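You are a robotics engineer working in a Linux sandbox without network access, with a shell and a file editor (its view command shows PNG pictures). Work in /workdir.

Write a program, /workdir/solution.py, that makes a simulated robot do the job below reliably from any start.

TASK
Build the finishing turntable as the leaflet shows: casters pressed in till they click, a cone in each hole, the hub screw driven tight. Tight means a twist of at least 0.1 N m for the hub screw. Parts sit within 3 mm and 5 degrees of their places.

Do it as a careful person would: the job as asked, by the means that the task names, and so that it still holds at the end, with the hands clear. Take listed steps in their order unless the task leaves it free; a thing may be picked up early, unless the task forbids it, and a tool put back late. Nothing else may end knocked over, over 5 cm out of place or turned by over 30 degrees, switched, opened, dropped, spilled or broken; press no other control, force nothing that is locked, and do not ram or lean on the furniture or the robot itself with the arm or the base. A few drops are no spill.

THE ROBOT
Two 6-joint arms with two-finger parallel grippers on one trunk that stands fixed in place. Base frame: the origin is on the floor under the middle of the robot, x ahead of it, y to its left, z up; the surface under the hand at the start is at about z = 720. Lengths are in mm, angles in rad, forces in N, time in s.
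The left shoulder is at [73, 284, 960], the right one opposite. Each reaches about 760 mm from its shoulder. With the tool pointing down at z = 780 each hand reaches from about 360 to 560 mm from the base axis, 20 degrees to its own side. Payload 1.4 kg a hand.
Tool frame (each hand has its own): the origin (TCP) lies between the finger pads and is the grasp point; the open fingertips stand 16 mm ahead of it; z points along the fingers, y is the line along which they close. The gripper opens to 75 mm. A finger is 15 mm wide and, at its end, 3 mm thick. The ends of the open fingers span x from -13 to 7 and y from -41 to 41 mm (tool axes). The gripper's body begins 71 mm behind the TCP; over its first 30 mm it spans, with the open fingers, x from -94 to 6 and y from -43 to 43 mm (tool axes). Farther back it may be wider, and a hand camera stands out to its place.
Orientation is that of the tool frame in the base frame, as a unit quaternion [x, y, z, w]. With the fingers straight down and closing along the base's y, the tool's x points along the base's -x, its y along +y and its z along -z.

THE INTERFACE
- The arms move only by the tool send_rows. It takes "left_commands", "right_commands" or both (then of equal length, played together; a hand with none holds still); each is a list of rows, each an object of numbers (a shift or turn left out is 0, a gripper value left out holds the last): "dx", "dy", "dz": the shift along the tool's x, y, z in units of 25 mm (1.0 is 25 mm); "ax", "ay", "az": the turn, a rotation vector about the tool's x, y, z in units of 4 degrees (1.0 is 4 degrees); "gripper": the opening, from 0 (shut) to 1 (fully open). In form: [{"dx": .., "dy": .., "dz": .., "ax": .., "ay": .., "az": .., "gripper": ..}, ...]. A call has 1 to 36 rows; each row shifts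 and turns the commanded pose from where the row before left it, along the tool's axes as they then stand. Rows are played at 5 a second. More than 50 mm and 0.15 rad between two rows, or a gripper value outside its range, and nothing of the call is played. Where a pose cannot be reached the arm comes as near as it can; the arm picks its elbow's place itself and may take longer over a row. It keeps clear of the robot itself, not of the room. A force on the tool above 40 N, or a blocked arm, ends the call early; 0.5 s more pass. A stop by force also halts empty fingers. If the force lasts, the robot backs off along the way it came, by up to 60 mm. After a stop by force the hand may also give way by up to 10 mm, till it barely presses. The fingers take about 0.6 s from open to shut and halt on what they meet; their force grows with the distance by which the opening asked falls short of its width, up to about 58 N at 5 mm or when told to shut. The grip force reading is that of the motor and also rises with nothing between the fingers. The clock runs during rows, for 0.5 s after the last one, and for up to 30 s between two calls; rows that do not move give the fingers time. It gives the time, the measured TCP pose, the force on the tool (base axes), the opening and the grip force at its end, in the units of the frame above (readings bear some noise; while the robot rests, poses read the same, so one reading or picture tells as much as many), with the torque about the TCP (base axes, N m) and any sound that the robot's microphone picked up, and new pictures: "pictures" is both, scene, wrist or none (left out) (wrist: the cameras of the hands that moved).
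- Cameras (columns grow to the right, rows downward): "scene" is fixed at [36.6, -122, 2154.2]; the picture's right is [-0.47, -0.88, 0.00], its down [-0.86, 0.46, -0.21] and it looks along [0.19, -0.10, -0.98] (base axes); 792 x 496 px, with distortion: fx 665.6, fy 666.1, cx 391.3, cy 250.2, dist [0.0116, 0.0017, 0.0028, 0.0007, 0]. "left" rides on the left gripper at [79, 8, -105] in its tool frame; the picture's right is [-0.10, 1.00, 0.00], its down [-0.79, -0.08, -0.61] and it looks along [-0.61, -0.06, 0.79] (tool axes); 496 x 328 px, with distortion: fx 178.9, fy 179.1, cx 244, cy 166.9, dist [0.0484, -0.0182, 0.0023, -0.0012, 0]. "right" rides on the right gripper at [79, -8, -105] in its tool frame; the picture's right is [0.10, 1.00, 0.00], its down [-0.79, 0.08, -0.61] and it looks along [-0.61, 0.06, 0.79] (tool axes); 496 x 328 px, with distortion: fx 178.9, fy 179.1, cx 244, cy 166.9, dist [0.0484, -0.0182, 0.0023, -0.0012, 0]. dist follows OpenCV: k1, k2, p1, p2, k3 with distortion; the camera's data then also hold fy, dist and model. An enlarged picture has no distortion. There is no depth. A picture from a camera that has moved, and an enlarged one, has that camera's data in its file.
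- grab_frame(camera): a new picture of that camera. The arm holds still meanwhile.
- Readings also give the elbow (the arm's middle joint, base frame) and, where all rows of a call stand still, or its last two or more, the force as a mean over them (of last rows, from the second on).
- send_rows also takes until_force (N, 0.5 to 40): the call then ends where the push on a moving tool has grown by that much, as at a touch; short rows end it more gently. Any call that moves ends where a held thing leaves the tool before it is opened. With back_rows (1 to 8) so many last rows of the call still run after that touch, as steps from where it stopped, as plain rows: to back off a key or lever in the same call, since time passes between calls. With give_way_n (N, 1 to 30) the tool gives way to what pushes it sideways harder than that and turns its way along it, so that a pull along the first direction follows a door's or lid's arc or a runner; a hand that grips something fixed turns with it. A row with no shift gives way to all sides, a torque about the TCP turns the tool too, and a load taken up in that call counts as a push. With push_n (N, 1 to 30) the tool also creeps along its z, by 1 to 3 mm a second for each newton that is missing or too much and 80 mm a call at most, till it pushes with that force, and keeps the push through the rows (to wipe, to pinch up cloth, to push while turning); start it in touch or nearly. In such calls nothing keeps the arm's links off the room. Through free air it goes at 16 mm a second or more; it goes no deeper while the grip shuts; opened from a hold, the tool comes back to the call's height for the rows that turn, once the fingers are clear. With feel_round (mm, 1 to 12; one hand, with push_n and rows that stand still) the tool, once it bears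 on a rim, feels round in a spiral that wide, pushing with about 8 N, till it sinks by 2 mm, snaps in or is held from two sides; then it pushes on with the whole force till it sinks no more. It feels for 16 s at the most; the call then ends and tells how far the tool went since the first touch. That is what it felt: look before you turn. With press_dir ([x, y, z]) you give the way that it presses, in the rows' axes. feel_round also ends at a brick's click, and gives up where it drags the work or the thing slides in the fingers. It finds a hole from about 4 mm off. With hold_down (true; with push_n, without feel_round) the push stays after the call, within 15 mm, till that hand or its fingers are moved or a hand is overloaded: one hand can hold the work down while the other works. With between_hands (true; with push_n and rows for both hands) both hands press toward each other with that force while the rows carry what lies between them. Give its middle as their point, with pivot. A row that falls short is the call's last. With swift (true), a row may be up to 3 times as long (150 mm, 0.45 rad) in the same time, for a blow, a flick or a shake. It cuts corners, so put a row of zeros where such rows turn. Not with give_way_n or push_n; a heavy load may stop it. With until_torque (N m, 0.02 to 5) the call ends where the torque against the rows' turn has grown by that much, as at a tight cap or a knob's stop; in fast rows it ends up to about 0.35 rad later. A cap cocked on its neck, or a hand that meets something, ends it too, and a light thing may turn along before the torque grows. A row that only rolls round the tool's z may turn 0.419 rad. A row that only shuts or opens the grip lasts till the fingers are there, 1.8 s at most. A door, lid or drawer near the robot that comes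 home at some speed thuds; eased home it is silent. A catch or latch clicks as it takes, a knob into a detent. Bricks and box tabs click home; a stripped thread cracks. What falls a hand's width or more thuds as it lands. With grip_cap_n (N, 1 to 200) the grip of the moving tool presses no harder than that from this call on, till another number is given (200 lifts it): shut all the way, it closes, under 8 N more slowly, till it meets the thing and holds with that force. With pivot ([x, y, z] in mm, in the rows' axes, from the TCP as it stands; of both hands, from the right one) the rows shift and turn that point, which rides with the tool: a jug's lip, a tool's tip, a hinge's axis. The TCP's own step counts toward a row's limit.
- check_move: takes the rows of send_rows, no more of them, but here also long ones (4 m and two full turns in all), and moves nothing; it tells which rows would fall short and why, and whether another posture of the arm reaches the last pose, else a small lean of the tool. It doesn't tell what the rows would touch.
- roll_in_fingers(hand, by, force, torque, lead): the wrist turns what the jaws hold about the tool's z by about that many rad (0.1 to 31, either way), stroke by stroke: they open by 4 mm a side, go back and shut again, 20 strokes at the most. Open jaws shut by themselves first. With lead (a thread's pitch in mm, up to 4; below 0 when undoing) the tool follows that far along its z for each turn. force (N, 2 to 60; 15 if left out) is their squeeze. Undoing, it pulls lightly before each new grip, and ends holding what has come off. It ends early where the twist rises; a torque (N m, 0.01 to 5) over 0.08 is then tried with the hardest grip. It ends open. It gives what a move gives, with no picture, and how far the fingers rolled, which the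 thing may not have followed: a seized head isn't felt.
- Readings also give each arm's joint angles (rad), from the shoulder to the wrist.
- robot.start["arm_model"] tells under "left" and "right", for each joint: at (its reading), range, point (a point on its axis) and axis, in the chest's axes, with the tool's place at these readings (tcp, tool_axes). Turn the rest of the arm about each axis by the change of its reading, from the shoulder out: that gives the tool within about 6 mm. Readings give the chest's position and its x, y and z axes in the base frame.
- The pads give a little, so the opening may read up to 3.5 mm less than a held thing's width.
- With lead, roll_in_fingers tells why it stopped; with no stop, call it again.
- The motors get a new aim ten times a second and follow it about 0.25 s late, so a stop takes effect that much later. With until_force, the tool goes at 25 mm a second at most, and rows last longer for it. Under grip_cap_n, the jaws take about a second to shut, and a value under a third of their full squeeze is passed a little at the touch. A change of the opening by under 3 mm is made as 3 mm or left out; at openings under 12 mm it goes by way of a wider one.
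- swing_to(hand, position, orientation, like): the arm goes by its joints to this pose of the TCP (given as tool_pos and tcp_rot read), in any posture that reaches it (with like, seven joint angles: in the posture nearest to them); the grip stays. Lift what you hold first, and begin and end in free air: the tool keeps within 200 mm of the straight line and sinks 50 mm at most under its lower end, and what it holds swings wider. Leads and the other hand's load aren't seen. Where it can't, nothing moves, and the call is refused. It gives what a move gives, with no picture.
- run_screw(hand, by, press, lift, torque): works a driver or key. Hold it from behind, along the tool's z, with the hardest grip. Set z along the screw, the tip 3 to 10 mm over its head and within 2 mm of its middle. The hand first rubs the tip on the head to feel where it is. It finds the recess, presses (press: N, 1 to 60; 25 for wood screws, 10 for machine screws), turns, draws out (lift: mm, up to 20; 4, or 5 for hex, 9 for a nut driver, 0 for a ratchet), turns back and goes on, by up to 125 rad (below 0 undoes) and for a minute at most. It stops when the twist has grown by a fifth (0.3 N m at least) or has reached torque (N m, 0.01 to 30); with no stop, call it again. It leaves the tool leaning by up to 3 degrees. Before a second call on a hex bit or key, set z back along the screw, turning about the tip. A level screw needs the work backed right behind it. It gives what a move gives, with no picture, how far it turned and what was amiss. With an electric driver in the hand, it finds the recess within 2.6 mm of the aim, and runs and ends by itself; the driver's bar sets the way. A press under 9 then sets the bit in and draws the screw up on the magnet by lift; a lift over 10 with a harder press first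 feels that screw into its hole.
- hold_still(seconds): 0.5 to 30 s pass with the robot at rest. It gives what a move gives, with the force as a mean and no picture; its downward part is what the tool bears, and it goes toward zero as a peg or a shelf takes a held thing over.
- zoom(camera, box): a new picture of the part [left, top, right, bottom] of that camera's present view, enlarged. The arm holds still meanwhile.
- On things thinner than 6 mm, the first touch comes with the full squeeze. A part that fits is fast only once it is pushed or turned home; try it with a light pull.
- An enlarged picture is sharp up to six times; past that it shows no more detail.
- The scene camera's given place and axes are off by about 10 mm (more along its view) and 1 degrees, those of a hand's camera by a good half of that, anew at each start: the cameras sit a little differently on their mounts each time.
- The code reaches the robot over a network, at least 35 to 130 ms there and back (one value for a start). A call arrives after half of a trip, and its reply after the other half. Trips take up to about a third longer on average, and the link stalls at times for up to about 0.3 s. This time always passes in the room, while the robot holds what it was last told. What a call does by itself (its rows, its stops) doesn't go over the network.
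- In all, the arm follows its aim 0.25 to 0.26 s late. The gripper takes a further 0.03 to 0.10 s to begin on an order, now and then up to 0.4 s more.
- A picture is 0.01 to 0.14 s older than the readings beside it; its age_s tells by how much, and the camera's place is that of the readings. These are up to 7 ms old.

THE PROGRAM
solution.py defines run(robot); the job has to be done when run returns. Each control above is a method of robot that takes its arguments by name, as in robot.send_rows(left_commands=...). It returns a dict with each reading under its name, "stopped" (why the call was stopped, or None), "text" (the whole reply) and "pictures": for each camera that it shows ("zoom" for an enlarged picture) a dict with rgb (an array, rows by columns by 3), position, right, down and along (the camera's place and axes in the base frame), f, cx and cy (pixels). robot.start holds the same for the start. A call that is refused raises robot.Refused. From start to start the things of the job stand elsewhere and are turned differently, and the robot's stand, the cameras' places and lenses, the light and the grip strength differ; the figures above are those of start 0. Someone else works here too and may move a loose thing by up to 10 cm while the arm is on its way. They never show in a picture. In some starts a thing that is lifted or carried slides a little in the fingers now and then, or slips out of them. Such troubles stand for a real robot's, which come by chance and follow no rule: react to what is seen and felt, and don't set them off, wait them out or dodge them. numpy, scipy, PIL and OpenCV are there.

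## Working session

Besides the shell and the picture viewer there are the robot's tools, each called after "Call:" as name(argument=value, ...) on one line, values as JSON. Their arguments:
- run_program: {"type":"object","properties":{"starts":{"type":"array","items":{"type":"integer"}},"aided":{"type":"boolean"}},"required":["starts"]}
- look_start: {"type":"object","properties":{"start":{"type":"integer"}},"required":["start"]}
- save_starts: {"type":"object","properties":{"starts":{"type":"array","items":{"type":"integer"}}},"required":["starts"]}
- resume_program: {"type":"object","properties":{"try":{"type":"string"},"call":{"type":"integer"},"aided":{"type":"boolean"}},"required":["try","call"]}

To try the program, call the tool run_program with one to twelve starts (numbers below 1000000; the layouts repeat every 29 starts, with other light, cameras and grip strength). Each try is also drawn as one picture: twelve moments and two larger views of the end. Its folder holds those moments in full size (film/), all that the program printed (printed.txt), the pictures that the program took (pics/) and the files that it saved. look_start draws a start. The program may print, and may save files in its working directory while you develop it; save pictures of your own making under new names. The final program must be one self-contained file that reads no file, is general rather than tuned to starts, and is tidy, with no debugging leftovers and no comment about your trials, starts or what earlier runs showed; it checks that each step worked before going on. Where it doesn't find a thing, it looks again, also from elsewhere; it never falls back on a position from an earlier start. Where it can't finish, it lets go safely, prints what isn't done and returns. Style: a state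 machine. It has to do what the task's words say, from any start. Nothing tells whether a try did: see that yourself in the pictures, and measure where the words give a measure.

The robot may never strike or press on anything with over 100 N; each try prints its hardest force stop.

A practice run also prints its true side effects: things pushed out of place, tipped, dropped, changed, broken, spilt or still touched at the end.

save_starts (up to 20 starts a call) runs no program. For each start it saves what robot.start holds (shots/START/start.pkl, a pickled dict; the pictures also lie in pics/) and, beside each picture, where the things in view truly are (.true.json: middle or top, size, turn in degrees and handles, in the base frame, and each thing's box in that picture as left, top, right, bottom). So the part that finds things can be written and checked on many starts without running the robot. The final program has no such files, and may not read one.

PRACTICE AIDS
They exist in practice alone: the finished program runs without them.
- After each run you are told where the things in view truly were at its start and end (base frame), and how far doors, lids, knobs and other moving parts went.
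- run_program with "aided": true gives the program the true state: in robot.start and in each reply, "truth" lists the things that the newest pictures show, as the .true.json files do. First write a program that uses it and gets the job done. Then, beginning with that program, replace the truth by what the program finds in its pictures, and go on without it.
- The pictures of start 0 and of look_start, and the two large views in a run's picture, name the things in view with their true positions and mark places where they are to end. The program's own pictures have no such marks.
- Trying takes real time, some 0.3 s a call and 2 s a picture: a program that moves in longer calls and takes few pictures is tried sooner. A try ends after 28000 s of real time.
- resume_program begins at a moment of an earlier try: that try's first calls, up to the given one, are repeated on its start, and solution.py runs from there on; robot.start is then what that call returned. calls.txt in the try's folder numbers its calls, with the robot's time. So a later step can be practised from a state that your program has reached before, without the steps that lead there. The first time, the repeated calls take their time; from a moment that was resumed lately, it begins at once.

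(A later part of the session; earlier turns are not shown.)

```bash
cd /workdir && cat src/n_job.py | tail -n +341
```

```text
    def lower(self, seat, touch):
        """Lower the held part, and tell whether it has gone in far enough to be let go. A touch is the rim's felt height."""
        if self.arm.lower_into(seat.pose, 4) < (seat.entry - 12 if seat.shape is SLEEVE else 4):
            return True
        return touch is not None and seat.shape in (CASTER, CONE) and self.arm.foot[2] < touch - 3

    def start_screw(self, rim):
        """Feel for the post's hole with the screw, whose tip stays in the washer's bore below that rim;
        tells whether it stands deep enough to be let go."""
        arm, point = self.arm, place(self.arm.held.pose)
        arm.relax()
        way, spot = arm.sinking(point)[0], np.r_[arm.foot[:2], rim - self.BORE]
        against = unit(way * [-1, -1, 0])
        for along, across in ((1, 0), (1, 1), (1, -1), (2, 0), (0, 1), (0, -1), (1, 0)):
            if arm.foot[2] < rim - self.BORE - 1.8:
                break
            arm.steer(spot + along * against + across * np.cross(against, [0, 0, 1]) - 4 * way, point, (0.7, 0.35, 0.35), 3)
            arm.sink_to(spot[2], 0.022, 6)
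            arm.relax()
        return arm.foot[2] < rim - 4

    def straighten(self):
        """Set the screw upright where it leans in the washer, and start it anew; drawn out, it would lift the washer."""
        arm = self.arm
        arm.sink_to(arm.foot[2], 0.022)
        arm.relax()
        rim = arm.foot[2] + self.BORE
        arm.move(arm.upright_at(placed(self.screw.pose, arm.foot + [0, 0, 2])), 6)
        if self.start_screw(rim):
            return self.release(self.screw)
        arm.lift(30)
        return State.CARRY

    def follow_seat(self, seat):
        """Follow a seat's plate with the holding hand's camera, unless the held platter hides it."""
        return seat.shape is PLATTER or self.cell.track(seat.plate, self.arm.look(self.scene.fixtures[seat.plate].middle, 130))

    def learn_from_touch(self, seat):
        """See how the held part, which stands on the seat's rim, lies to the seat; gives the height of its foot."""
        self.arm.inspect()
        if seat.shape is PLATTER:
            self.cell.relate_platter(self.arm, seat.foot[2] + seat.entry)
        elif self.follow_seat(seat):
            self.arm.touch_at(seat.mouth[2, 3])
        return self.arm.foot[2]

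    def release(self, seat):
        arm, self.unchecked = self.arm, seat
        part = arm.let_go()
        if seat.shape is PLATTER:
            self.cell.place_plate(PLATTER, placed(part.pose, [*place(part.pose)[:2], self.cell.MOUNTED]))
            self.scene.fitted = [other for other in self.scene.fitted if other.shape is SLEEVE]
        else:
            self.scene.fitted.append(seat)
        arm.rise(30, 25)
        return State.CLICK if seat.shape is CASTER else State.CHECK

    def click(self):
        """Press a caster home with the shut fingertips, harder and harder till it clicks."""
        seat = self.unchecked
        for _ in range(3):
            if self.has_clicked():
                break
            push = cheapest(plan_push(arm, place(seat.pose @ shift(z=CASTER.height + 2))) for arm in self.cell.arms.values())
            arm = self.use(push.arm)
            arm.hover(push.pose, 12, 16, 0)
            if not self.cell.track(BASE, arm.look(self.scene.fixtures[BASE].middle, 130), 8):
                self.cell.refind(BASE)
                return State.CLICK
            top, way = place(seat.pose @ shift(z=CASTER.height + 2)), arm.sinking(arm.FINGERTIPS)[0]
            arm.move(placed(push.pose, top - arm.HOVER * way) @ shift(*-arm.FINGERTIPS), 12)
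            arm.steer(top - arm.HOVER * way, arm.FINGERTIPS, (4.0, 0.8, 0.6))
            arm.sink(arm.FINGERTIPS, place(arm.pose @ shift(*arm.FINGERTIPS))[2] - top[2], 0.012)
            for force in (12, 6, 6, 6):
                if not self.has_clicked() and place(arm.pose @ shift(*arm.FINGERTIPS))[2] > top[2] - 9:
                    arm.press([0, 0, -force], arm.FINGERTIPS, force / 12)
            arm.relax()
            arm.rise(25, 25)
        return self.conclude(self.has_clicked())

    def has_clicked(self):
        return any("snap" in arm.sounds for arm in self.cell.arms.values())

    def check(self):
        """See that the part just set in sits in its place."""
        cell, seat, platter = self.cell, self.unchecked, self.scene.fixtures[PLATTER]
        if seat.shape is PLATTER:
            if not cell.track(PLATTER, cell.sight(seat.middle, 260, 130, slant=20, skip=[platter]), 6):
                cell.refind(PLATTER)
            return self.conclude(True)
        if seat.shape is CONE:
            view, self.reviews_due = self.arm.look(platter.middle, 130), 3
            if cell.track(PLATTER, view, 8) and cone_votes(view, seat.pose) > 0.3:
                return self.conclude(True)
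            self.conclude(True)
            return State.REVIEW
        (offset,) = cell.look_into([seat])
        return self.conclude(seat.holds(offset), offset)

    def conclude(self, filled, offset=None):
        """Count the seat just worked on as filled, or its part as a loose one again, which may have been seen off it."""
        seat, self.unchecked = self.unchecked, None
        for arm in self.cell.arms.values():
            arm.sounds = []
        if filled:
            self.fill(seat)
            return State.CHOOSE
        self.unfill(seat, offset)
        return State.EXAMINE if offset is None else State.PLAN

    def review(self):
        """See which of the platter's holes truly have their cones."""
        self.reviews_due -= 1
        for seat, offset in zip(self.cones, self.cell.look_into(self.cones)):
            if seat.holds(offset) and seat not in self.filled:
                self.fill(seat)
            elif not seat.holds(offset) and seat in self.filled:
                self.unfill(seat, offset)
        self.reviews_due = 0
        return State.CHOOSE

    # ------------------------------------------------------------ the hub screw

    @property
    def screw_pose(self):
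        return self.screw.pose @ shift(z=-self.driven)

    @property
    def screw_top(self):
        return self.screw_pose @ shift(z=SCREW.height)

    def fetch_driver(self):
        driver = self.scene.fixtures[DRIVER]
        self.move = cheapest(move for arm in self.cell.arms.values()
                             for move in plan_driving(arm, driver_takings(arm, driver), place(self.screw_top)))
        if self.move is None:
            print("no hand can bring the driver to the screw")
            return State.GIVE_UP
        arm = self.use(self.move.arm)
        arm.travel(arm.joints(self.move.taking @ shift(z=-DRIVER.APPROACH)), self.move.opening)
        fit = fit_pose(DRIVER, driver.pose, [arm.look(driver.middle + [0, 0, 20], 130)], spread_matrix((1, 1, 5), (3, 3, 2)), (6, 3, 1.5, 1))
        if fit.support < 0.3:
            self.cell.refind_driver()
            raise Trouble("the driver wasn't in front of the hand")
        driver.pose = fit.pose
        T = driver.pose @ inverse(self.move.grasp)
        arm.move(T, 15)
        arm.steer(place(T), (0, 0, 0), 1.2)
        self.driver_home, self.driver_grasp = driver.pose, self.move.grasp
        arm.grip(driver)
        self.driver_grasp = arm.held.pose
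        arm.move(raised(arm.pose, DRIVER.DRAW), 10)
        return State.SEAT_BIT

    def seat_bit(self):
        """Lower the bit into the screw's recess, watched from two sides by the other hand. Each miss tells how far
        the bit drifts on its way down."""
        cell, arm = self.cell, self.use(self.arm)
        self.drives += 1
        move = cheapest(plan_driving(arm, arm.holding(), place(self.screw_top)))
        if move is None or self.drives > 5:
            return State.GIVE_UP
        arm.hover(move.setting, 22, 26)
        posts = []
        for _ in range(2):
            posts.append(cell.sight(place(self.screw_top), 220, 130, slant=65, unlike=posts, apart=70, skip=[self.screw]))
        if cell.fit_plate(PLATTER, posts[-1], 8, 6).support < 0.3:
            self.use(arm).park()
            cell.refind(PLATTER)
            return State.SEAT_BIT
        top, posts, drift, landing = self.screw_top, [view.q for view in posts], np.zeros(2), None
        for look in range(30):
            posts.reverse()
            miss = self.watch_bit(posts, 6 if look else 16) - place(top)
            if miss[2] < -1.4 and length(miss[:2]) < 2.0:
                return State.DRIVE
            if landing is None and miss[2] < 11:
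                landing = (miss + arm.sinking(place(arm.held.pose))[0] * max(miss[2], 0))[:2] + drift
                if length(landing) < 1.4:
                    arm.sink_to(top[2, 3] - 4)
                    arm.relax()
                    arm.press([0, 0, -5], place(arm.held.pose), 0.8)
                    continue
            elif landing is not None:
                drift = (drift + 0.5 * (miss[:2] - landing).clip(-2, 2)).clip(-2, 2)
            if miss[2] < 2:
                arm.relax()
                arm.sink_to(top[2, 3] + arm.HOVER)
            arm.aim(shift(*-drift) @ top, 0.7)
            landing = None
        raise Trouble("the bit didn't go into the recess")

    def watch_bit(self, posts, span):
        """The place of the bit's tip, up to a span (mm) off its reckoned one, as seen from some joint angles of the other arm."""
        arm, watcher, views = self.arm, self.cell.other(self.arm), []
        for q in posts:
            if abs(q - watcher.q).max() > 0.05:
                watcher.travel(q)
            views.append(watcher.look(place(self.screw_top) + [0, 0, 45], 75))
            if pin(views[-1], HEAD, self.screw_pose, [(WASHER, self.washer.pose)]) < 0.3:
                raise Trouble("the screw's head isn't to be seen")
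        arm.read(watcher.reply)
        tip, support = find_bit(views, arm.pose @ arm.held.pose, span)
        if support < 0.35:
            raise Trouble("the driver's bit isn't to be seen")
        arm.held.pose = inverse(arm.pose) @ tip
        return place(tip)

    def drive(self):
        """Press the driver, which starts it, and follow the screw down till it resists or the clutch clicks."""
        arm, point = self.arm, place(self.arm.held.pose)
        start, arm.sounds = arm.foot[2], []
        down = arm.joints(raised(arm.pose, -0.3)) - arm.joints(arm.pose)
        arm.relax()
        arm.press([0, 0, -15], point, 1.0)
        idle = arm.twist
        for spell in range(42):
            arm.send([arm.order + down * (spell < 20)] * 4)
            resists = "click" in arm.sounds or abs(arm.twist - idle) > self.TIGHT
            if resists:
                break
            if spell in (23, 31):
                arm.press([0, 0, -2.5], point, 0.5)
        arm.relax()
        self.driven = float(np.clip(self.driven + start - arm.foot[2], 0, self.THREAD))
        self.tight = resists and self.driven > self.THREAD / 2
        arm.move(raised(arm.pose, 22), 8)
        return State.RETURN_DRIVER if self.tight else State.SEAT_BIT

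    def return_driver(self):
        """Feel for the block's hole with the bit, first by sight and then in ever wider rings, and lower the driver into it."""
        arm, touches = self.use(self.arm), []
        arm.held.pose = self.driver_grasp
        mouth = placed(self.driver_home, [*place(self.driver_home)[:2], TABLE + BLOCK.thickness])
        arm.hover(mouth @ inverse(arm.held.pose), 12, 25)
        for offset in np.r_[np.zeros((4, 3)), ring(5, 0, 6), ring(10, 0, 11), ring(15, 0, 16)]:
            arm.aim(shift(*offset) @ mouth, 1.0)
            arm.sink_to(mouth[2, 3] - 14)
            if arm.foot[2] < (np.median(touches) - 4 if touches else mouth[2, 3] - 8):
                break
            touches.append(arm.foot[2])
            if len(touches) < 4:
                self.cell.relate_bit(arm, mouth)
            mouth[2, 3] = max(mouth[2, 3], touches[-1])
            arm.sink_to(mouth[2, 3] + arm.HOVER)
        else:
            raise Trouble("the bit didn't go into the block")
        self.use(arm).move(arm.upright_at(placed(mouth, [*arm.foot[:2], DRIVER.REST - 2])), 10)
        arm.let_go(arm.FULL_OPENING)
        self.scene.set_fixture(DRIVER, self.driver_home)
        self.reviews_due = 3
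        arm.move(arm.pose @ shift(z=-DRIVER.APPROACH), 15)
        return State.GIVE_UP if self.quitting else State.CHOOSE

    # ------------------------------------------------------------ endings

    def finish(self):
        """Take the hands clear."""
        for arm in self.cell.arms.values():
            self.use(arm).park()
        return State.DONE

    def recover(self):
        """Find out what the hands still hold, lift them clear, and take up the job where it makes sense."""
        if self.cell.survey is not None:
            return State.GIVE_UP if self.quitting else State.SURVEY
        for arm in self.cell.arms.values():
            arm.rest(2)
            if arm.has_lost():
                lost, arm.held = Thing(arm.held.shape, arm.pose @ arm.held.pose), None
                print(f"the {lost.shape.name} has slipped out of the {arm.hand} hand")
                self.miss(lost)
                if lost.shape is PLATTER:
                    self.scene.set_fixture(PLATTER, placed(np.eye(4), self.last_seen))
            lowest = min(arm.pose[2, 3], arm.foot[2] + 15 if arm.held else np.inf)
            if lowest < self.ABOVE_ALL:
                arm.relax()
                arm.rest(3, None if arm.held else max(arm.opening, self.move.opening if self.move else 0))
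                arm.lift(self.ABOVE_ALL + 10 - lowest)
        if self.quitting or self.driver_is_out and not self.arm.held:
            return State.GIVE_UP
        if self.arm and self.arm.held:
            if self.arm.held.shape is DRIVER:
                return State.RETURN_DRIVER if self.tight else State.SEAT_BIT
            return State.CARRY
        if self.unchecked:
            return State.CLICK if self.unchecked.shape is CASTER else State.CHECK
        return State.CHOOSE

    def give_up(self):
        """Put down what is held: in its place or on a free spot, and failing that, gently where it is."""
        if not self.quitting:
            self.quitting, self.troubles = True, self.MOST_TROUBLES
        arm = self.arm
        if arm and arm.held:
            if self.troubles < self.MOST_TROUBLES + 6:
                return State.RETURN_DRIVER if arm.held.shape is DRIVER else State.CARRY
            points = np.concatenate(arm.held.shape.hulls(arm.pose @ arm.held.pose))
            arm.follow(arm.joints(straight(arm.pose, raised(arm.pose, (self.scene.ground_at(points) - points[:, 2]).max()), 10)))
            arm.let_go(arm.FULL_OPENING)
            arm.rise(60)
        return State.FINISH


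def run(robot):
    Job(robot).run()
```

```bash
cd /workdir && cat src/l_cell.py src/j_pilot.py
```

```text
# ---------------------------------------------------------------- the robot at its table

class Cell:
    """Both arms and all that they know of the table."""

    STATIONS = ((300, 380, -3), (420, 300, 8), (500, 380, 20), (500, 130, 20), (390, 80, 13), (300, 150, -2))
    STATION_HEIGHT, TILES = 1005, ((28, 0, 244, 143), (244, 0, 460, 143))
    HOLED = (BASE, PLATTER, CASTER_TRAY, CONE_TRAY)
    MOUNTED, REACH = TABLE + 35, 780

    def __init__(self, robot):
        start = robot.start
        self.scene = Scene()
        self.calibration = Calibration({hand: inverse(read_pose(start, hand)) @ picture_pose(start["pictures"][hand])
                                        for hand in SIDES})
        self.arms = {hand: Hand(robot, hand, self.calibration, self.scene) for hand in SIDES}
        self.survey = []

    def other(self, arm):
        return self.arms["left" if arm.hand == "right" else "right"]

    def make_way(self, arm):
        """Park the other arm unless it holds something, and tell the scene where to reckon with the arms."""
        other = self.other(arm)
        if not other.held:
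            arm.note_place(arm.q)
            other.park()
        arm.note_place(arm.parked)
        other.note_place(other.q if other.held else other.parked)

    def view_of(self, arm, target, distance, radius, opening=None, **wishes):
        """A picture of a point from a well-chosen place, or None if the arm has none."""
        self.make_way(arm)
        for q in islice(arm.viewpoints(target, distance, **wishes), 4):
            try:
                arm.travel(q, opening)
            except NoWay:
                continue
            return arm.look(target, radius)
        return None

    def sight(self, target, distance, radius, **wishes):
        """A picture of a point by the nearest empty hand that gets one."""
        arms = sorted((arm for arm in self.arms.values() if not arm.held), key=lambda arm: length(target - shoulder(arm.side)))
        for arm, eased_wishes in [(arm, more) for more in ({}, {"margin": 12}) for arm in arms]:
            view = self.view_of(arm, target, distance, radius, **{**wishes, **eased_wishes})
            if view:
                return view
        raise NoWay(f"no camera gets a sight of {target.round()}")

    # ------------------------------------------------------------ the first look round

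    def sweep(self, height):
        """Pictures of the whole table from high above it."""
        views = []
        for arm in self.arms.values():
            self.make_way(arm)
            for x, y, pitch in self.STATIONS:
                pose = hand_pose([x, y * arm.side, self.STATION_HEIGHT + height], 0, pitch)
                arm.follow(arm.between(arm.q, joints_for(arm.side, pose)), arm.FULL_OPENING)
                views += [arm.picture(tile) for tile in self.TILES]
            arm.follow(arm.between(arm.q, arm.parked))
        return views

    def calibrate(self, views):
        """Learn the arms' errors from the plates that these views show, and place those plates in the scene."""
        calibration = self.calibration
        self.survey += views
        for view in views:
            calibration.locate(view)
            holes = find_holes(view, TABLE + 18)
            for plate in self.HOLED:
                fit = find_plate(plate, view, holes, TABLE)
                if fit:
                    calibration.add(view, plate, fit)
        calibration.solve()
        for view in self.survey:
            calibration.locate(view)
        for plate, spot in calibration.latest.items():
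            self.scene.set_fixture(plate, calibration.spots[spot])

    def place_fixtures(self):
        """Find the trays and the driver in the survey, and map what else stands about."""
        scene = self.scene
        for tray in (CASTER_TRAY, CONE_TRAY, HUB_TRAY):
            if tray not in self.calibration.latest:
                scene.fixtures.pop(tray, None)
                fit = find_outline(tray, self.survey, scene.covered(scene.fixtures.values(), 4))
                if fit.support > 0.3:
                    scene.set_fixture(tray, fit.pose)
        for shape, pose in zip((BLOCK, DRIVER), find_driver(self.survey) or ()):
            scene.set_fixture(shape, pose)
        scene.map_clutter(self.survey)

    def study_base(self):
        """Look at the base with both hands from several sides, which ties the arms to each other."""
        for arm in self.arms.values():
            views = []
            for slant, opening in ((30, 42), (30, 20), (45, 68), (10, 75)):
                target = self.scene.fixtures[BASE].middle
                view = self.view_of(arm, target, 320, 125, opening, slant=slant, unlike=views, margin=60)
                views += [view] if view else []
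            self.calibration.find_fingers(arm.hand, views)
            self.calibrate(views)

    # ------------------------------------------------------------ keeping up with things

    def level_of(self, plate):
        return self.MOUNTED if self.scene.fixtures[plate].pose[2, 3] > (TABLE + self.MOUNTED) / 2 else TABLE

    def place_plate(self, plate, pose):
        """Note a plate's pose; the base stays under a mounted platter."""
        self.scene.set_fixture(plate, pose)
        if self.level_of(plate) == self.MOUNTED:
            self.scene.set_fixture(BASE, placed(self.scene.fixtures[BASE].pose, [*place(pose)[:2], TABLE]))

    def fit_plate(self, plate, view, span, spin=6, pose=None):
        """A plate's fit in a view, up to a span (mm) from a pose or from where it was. The base may have spun that
        far (degrees), and the platter by any angle."""
        pose = self.scene.fixtures[plate].pose if pose is None else pose
        seats = [seat for seat in self.scene.fitted if seat.plate is plate]
        view = view.without([hull for arm in self.arms.values() if arm.held and arm.hand != view.hand
                             for hull in arm.held.shape.hulls(arm.pose @ arm.held.pose) + FINGERS.hulls(arm.pose, arm.opening)])

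        def fitted(shape, start, view):
            level = leaning([*place(start)[:2], self.level_of(plate)], np.degrees(np.arctan2(start[1, 0], start[0, 0])), 0)
            return fit_pose(shape, start, [view], spread_matrix((0.5, 0.5, 3), (3, 3, 2)), (2.5, 1.5, 1.0, 0.6), level)

        laden = Laden(plate, seats)
        if plate is not PLATTER:
            return fitted(laden, next(likely_poses(laden, view, pose, span, spin)), view)
        bare = view.without_yellow()
        filled = [any(np.allclose(seat.foot[:2], hole) for seat in seats) for hole in PLATTER.holes]
        start = turn_platter(view, fitted(PLATTER_RIM, next(likely_poses(PLATTER_RIM, bare, pose, span, 0)), bare).pose, filled)
        starts = start @ turn(2, np.radians(np.arange(-6, 6.1)))
        return fitted(laden, starts[edge_score(laden.edges(view, start), starts, view, 1.2).argmax()], view)

    def track(self, plate, view, span=5.0, spin=6):
        """Follow a plate in a view; tells whether it was there. Its edges show less well from low down."""
        fit = self.fit_plate(plate, view, span, spin)
        there = fit.support > np.interp(unit(view.eye - place(fit.pose))[2], (0.4, 0.65), (0.36, 0.5))
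        if there:
            self.place_plate(plate, fit.pose)
        return there

    def relate_platter(self, arm, height):
        """Place the base by how the other hand sees it lie to the held platter, which rests that high above it."""
        own = arm.pose @ arm.held.pose
        view = self.other(arm).look(place(own) - [0, 0, 20], 130)
        base = self.fit_plate(BASE, view, 6)
        view = view.without(FINGERS.hulls(arm.pose, arm.opening) + PLATTER.hulls(own)[1:])
        seen = fit_pose(PLATTER, placed(own, [*place(own)[:2], base.pose[2, 3] + height]), [view],
                        spread_matrix((0.5, 0.5, 3), (5, 5, 0.2)), (7.0, 4.0, 2.5, 1.5, 1.0))
        if min(base.support, seen.support) > 0.35:
            self.place_plate(BASE, shift(*place(own) - place(seen.pose)) @ base.pose)

    def relate_bit(self, arm, mouth):
        """Correct the held driver's pose by how the other hand sees its bit stand beside the mouth of the block's hole."""
        block, own = self.scene.fixtures[BLOCK], arm.pose @ arm.held.pose
        try:
            view = self.sight(place(mouth) + [0, 0, 15], 220, 95, slant=50, skip=[block])
        except NoWay:
            return
        top, pose = placed(mouth, [*place(mouth)[:2], TABLE + BLOCK.thickness]), placed(block.pose, [*place(mouth)[:2], TABLE])
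        pin(view, BLOCK, pose, [], 24)
        if pin(view, Hole(BLOCK.hole_radius), top, [(BLOCK, pose)], 4) > 0.3:
            tip, support = find_bit([view], placed(own, [*place(own)[:2], top[2, 3]]), 16)
            change = (view.at_height(view.project(place(tip)), top[2, 3]) - place(own)) * [1, 1, 0]
            if support > 0.35 and length(change) < 25:
                arm.held.pose = inverse(arm.pose) @ shift(*change) @ own

    def search_plate(self, plate, view):
        """A plate's best fit in a view, however far it has been moved."""
        shape, spin = (PLATTER_RIM, 0) if plate is PLATTER else (plate, 36)
        starts = islice(likely_poses(shape, view, self.scene.fixtures[plate].pose, 130, spin, 22), 5)
        return max((self.fit_plate(plate, view, 6, 6, start) for start in starts), key=lambda fit: fit.support * min(fit.in_sight, 0.6))

    def refind(self, plate):
        """Look for a plate that is no longer where it was."""
        views = []
        for _ in range(3):
            views.append(self.sight(self.scene.fixtures[plate].middle, 330, 230, slant=15, unlike=views, apart=25, margin=50))
            fit = self.search_plate(plate, views[-1])
            if fit.support > 0.5 and fit.in_sight > 0.4:
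                return self.place_plate(plate, fit.pose)
        raise Trouble(f"the {plate.name} isn't to be seen near its last place")

    def refind_driver(self):
        views = []
        for _ in range(2):
            views.append(self.sight(self.scene.fixtures[BLOCK].middle, 380, 230, slant=40, unlike=views, margin=70,
                                    skip=[self.scene.fixtures[BLOCK], self.scene.fixtures[DRIVER]]))
        for shape, pose in zip((BLOCK, DRIVER), find_driver(views) or ()):
            self.scene.set_fixture(shape, pose)

    def notice(self, views, wanted, near, radius, least=0.36):
        """Find the loose parts that views show round a point, in place of those known there."""
        scene = self.scene
        found = find_parts(scene, [Evidence(view, scene) for view in views], wanted, near, radius, least)
        found = [part for part in found if min(length(part.middle - shoulder(side)) for side in SIDES.values()) < self.REACH]
        scene.loose = [part for part in scene.loose if length((part.middle - near)[:2]) > 0.7 * radius
                       and all(new.distance(part.middle[None])[0] > 5 for new in found)]
        scene.loose += [Thing(part.shape, part.pose, part.agreement) for part in found]

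    def follow_part(self, arm, part):
        """Fit a part anew in a picture by the hand that is about to take it."""
        if part.shape is PLATTER:
            there = self.track(PLATTER, arm.look(part.middle, 110), 8)
        else:
            pose = relocate(self.scene, part, arm.look(part.middle, 0.65 * part.shape.extent + 14))
            there = pose is not None
            part.pose = pose if there else part.pose
        if not there:
            raise Trouble(f"the {part.shape.name} isn't under the hand")

    def look_into(self, seats):
        """For some seats of one plate: the part, if any, that pictures from two sides show at each, as a pose in the seat's axes."""
        plate, single, wide, sights = seats[0].plate, len(seats) == 1, [], []
        for _ in range(2):
            middle = np.mean([seat.middle for seat in seats], 0)
            wide.append(self.sight(middle, 190 if single else 270, 120, slant=32, unlike=wide, apart=50, skip=seats))
            if not self.track(plate, wide[-1], 8, 12):
                self.refind(plate)
                raise Trouble(f"the {plate.name} had moved")
            view = self.arms[wide[-1].hand].look(seats[0].middle, 36) if single else wide[-1]
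            sights.append([view.from_frame(seat.pose) for seat in seats])
        return [seat.find(views) for seat, views in zip(seats, zip(*sights))]
# ---------------------------------------------------------------- finding ways for an arm

class Pilot(Arm):
    """An arm that keeps clear of what the scene holds, and passes above any small part, known or not."""

    LOWEST_WAY, LINK_RADII = 835, np.repeat([45, 38], [6, 2])

    def __init__(self, robot, hand, calibration, scene):
        super().__init__(robot, hand, calibration)
        self.scene, self.shunned, self.baffled = scene, [], 0
        self.parked = joints_for(self.side, hand_pose([300, 370 * self.side, 1060], 0, 20))

    def links(self, q):
        """Points along the forearm, and in the motor that stands out from the wrist."""
        points, axes, tool = joint_frames(self.side, q)
        forearm = points[..., 3:4, :] + (points[..., 2:3, :] - points[..., 3:4, :]) * np.linspace(0, 1, 6)[:, None]
        wrist = points[..., 4, :] + place(self.tool(q)) - place(tool)
        return np.concatenate([forearm, wrist[..., None, :] + self.side * axes[..., 4:5, :] * [[45], [76]]], -2)

    def note_place(self, q):
        """Enter this arm in the scene at these joint angles, for the other one to keep clear of."""
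        hand = np.array([[-12, 0, -15, 50], [-44, 0, -80, 85], [-44, 0, -170, 50], [80, 0, -115, 35]], float)
        spheres = [np.c_[carry(self.tool(q), hand[:, :3]), hand[:, 3]], np.c_[self.links(q), self.LINK_RADII + 5]]
        if self.held:
            spheres.append(np.c_[carry(self.tool(q) @ self.held.pose, self.held.shape.spheres[:, :3]), self.held.shape.spheres[:, 3]])
        self.scene.arms[self.hand] = Thing(Balls(np.concatenate(spheres)), np.eye(4))

    def gaps(self, q, opening, skip=(), held=None):
        """How far each piece of the hand, a held thing and the links is from anything else, at joint angles (n x 6)."""
        spheres, skip = FINGERS.spheres(opening), [*skip, self.scene.arms.get(self.hand)]
        spheres[:, 3] += 0.04 * (FINGERS.TIP - spheres[:, 2])
        if held:
            spheres = np.r_[spheres, np.c_[carry(held.pose, held.shape.spheres[:, :3]), held.shape.spheres[:, 3]]]
        hand = self.scene.distance(carry(self.tool(q), spheres[:, :3]), skip) - spheres[:, 3]
        return np.c_[hand, self.scene.distance(self.links(q), skip) - self.LINK_RADII]

    def clearance(self, q, opening, held=None):
        return self.gaps(q, opening, held=held).min(-1)

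    def reaches(self, T, room=0.06):
        """Joint angles for poses, and which of them are truly within reach."""
        q = self.joints(T)
        return q, (joint_room(q) > room) & (length(place(self.tool(q)) - place(T)) < 1.0)

    def between(self, a, b):
        step = step_between(forward(self.side, a), forward(self.side, b))
        span = max(length(step[3:]) / 42, length(step[:3]) / 0.125, abs(b - a).max() / 0.125)
        return a + eased(span)[:, None] * (b - a)

    def awkwardness(self, q):
        """The cost of joint angles near their ends, with a nearly straight elbow or a twisted wrist, or like some
        at which things went wrong."""
        return (12 * np.maximum(0.3 - joint_room(q), 0) + 50 * np.maximum(0.95 - q[:, 2], 0) ** 2 + 0.3 * q[:, 5] ** 2
                + 2 * (q[:, 4] - np.pi / 2) ** 2 + self.dislike(q))

    def dislike(self, q):
        """The cost of joint angles near shunned ones, and of closing the fingers along the same line at the same spot."""
        cost, T = 0.0, self.tool(q) if self.shunned else None
        for other in self.shunned:
            S = self.tool(other)
            alike = (length(place(T) - place(S)) < 25) & (abs(T[:, :3, 1] @ S[:3, 1]) > 0.9)
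            cost += 8 * np.exp(-(length(q - other) / 0.35) ** 2) + 6 * alike
        return cost

    def escapes(self, q, height, pace=40.0):
        """Paths from joint angles to a pose that much higher: straight up, drawn in or out, or a little way up
        and then by the joints."""
        T = self.tool(q)
        inward = unit((shoulder(self.side) - place(T)) * [1, 1, 0])
        for drift in (0 * inward, 0.3 * inward, [0.3, 0, 0], 0.7 * inward, [0.7, 0, -0.2], inward - [0, 0, 0.3]):
            path, fine = self.reaches(straight(T, shift(*height * (drift + np.array([0, 0, 1]))) @ T, pace), 0.0)
            if fine.all():
                yield path
        path, fine = self.reaches(straight(T, raised(T, min(height, 30)), 20), 0.0)
        first = np.r_[[q], path[np.cumprod(fine) > 0]]
        ends = [first[-1] - 0.9 * np.eye(6)[self.LIFT]] + [np.r_[q[0] + aside, self.parked[1:5], q[5]] for aside in (0, 0.4, -0.4)]
        for end in ends:
            way = np.linspace(first[-1], end, 25)
            gained = place(self.tool(way))[:, 2] - T[2, 3]
            yield np.r_[first, self.between(first[-1], way[np.minimum(gained, height).argmax()])]

    def route(self, goal, opening):
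        """The lowest way to the goal's joint angles that keeps clear, and by how much it does."""
        ends = np.array([self.q, goal])
        tight, spots = self.clearance(ends, opening, self.held), place(self.tool(ends))

        def spare(path):
            dense = np.concatenate([path, (path[1:] + path[:-1]) / 2])
            gone = length(place(self.tool(dense))[:, None] - spots)
            needed = np.minimum((np.minimum(tight, 30) - 3 + 0.2 * np.maximum(gone - 25, 0)).min(1), 25)
            return (self.clearance(dense, opening, self.held) - needed).min()

        def first_clear(paths):
            best = None
            for path in paths:
                trial = path, spare(path)
                best = trial if best is None or trial[1] > best[1] else best
                if best[1] >= 0:
                    break
            return best

        def by_level(level):
            up, down = (first_clear(self.escapes(q, level - z))[0] if level > z + 10 else np.array([q])
                        for q, z in zip(ends, spots[:, 2]))
            return np.concatenate([up[len(up) < 2:], self.between(up[-1], down[-1]), down[-2::-1], [goal]])

        nearby = length((spots[1] - spots[0])[:2]) < 25 and abs(goal - self.q).max() < 0.5
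        return first_clear(by_level(level) for level in [0] * int(nearby) + [*range(self.LOWEST_WAY, 1200, 45)])

    def travel(self, goal, opening=None, daring=1):
        """Go round all obstacles to the goal's joint angles."""
        path, spare = self.route(goal, max(self.opening, opening or 0))
        if spare < -15 * daring:
            self.shunned.append(goal)
            self.baffled += 1
            raise NoWay(f"the {self.hand} arm has no clear way")
        self.baffled = 0
        self.follow(path, opening)
        if path[:, 2].min() < 1.0:
            self.reorder(self.order)

    def park(self):
        if abs(self.q - self.parked).max() > 0.1:
            self.travel(self.parked, daring=1 + self.baffled / 2)

    def viewpoints(self, target, distance, slant=25.0, unlike=(), apart=40.0, margin=25.0, skip=()):
        """Joint angles, the best first, to see a point from about that far and at that slant from the
        vertical, if possible from another direction than the views that it should be unlike."""
        bearing = np.degrees(np.arctan2(*(target - shoulder(self.side))[1::-1]))
        yaw, pitch, stretch = grid(bearing + np.arange(-100, 101, 20), np.arange(-25, 66, 10), [1, 1.3, 1.7, 2.3]).T
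        T = hand_pose(np.zeros(3), yaw, pitch)
        camera = place(inverse(self.calibration.tool_in_camera(self.hand)))
        sight = T[:, :3, :3] @ [-0.26, 0, 0.966]
        T = placed(T, target - sight * distance * stretch[:, None] - T[:, :3, :3] @ camera)
        q, fine = self.reaches(T)
        cost = (abs(np.degrees(np.arccos(np.minimum(-sight[:, 2], 1))) - slant) / 15 + 2.5 * np.log(stretch)
                + 0.4 * abs(q - self.q).max(1) + 2 * np.maximum(0.9 - q[:, 2], 0))
        for view in unlike:
            cost += np.maximum(apart - np.degrees(np.arccos(np.clip(sight @ unit(target - view.eye), -1, 1))), 0) / 7
        refused = []
        for k in (k for k in np.argsort(cost) if fine[k]):
            line = target - sight[k] * np.arange(35, distance * stretch[k] - 20, 12)[:, None]
            if all(length(q[k] - other) > 0.4 for other in refused) \
                    and self.scene.distance(line, [*skip, self.scene.arms.get(self.hand)]).min() > 8 \
                    and self.clearance(q[k:k + 1], self.opening, held=self.held)[0] > margin:
                yield q[k]
                refused.append(q[k])

    def look(self, target, radius):
        """An enlarged picture in which what the hand holds is masked."""
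        view = super().look(target, radius)
        return view.without(self.held.shape.hulls(view.tool @ self.held.pose)) if self.held else view
```

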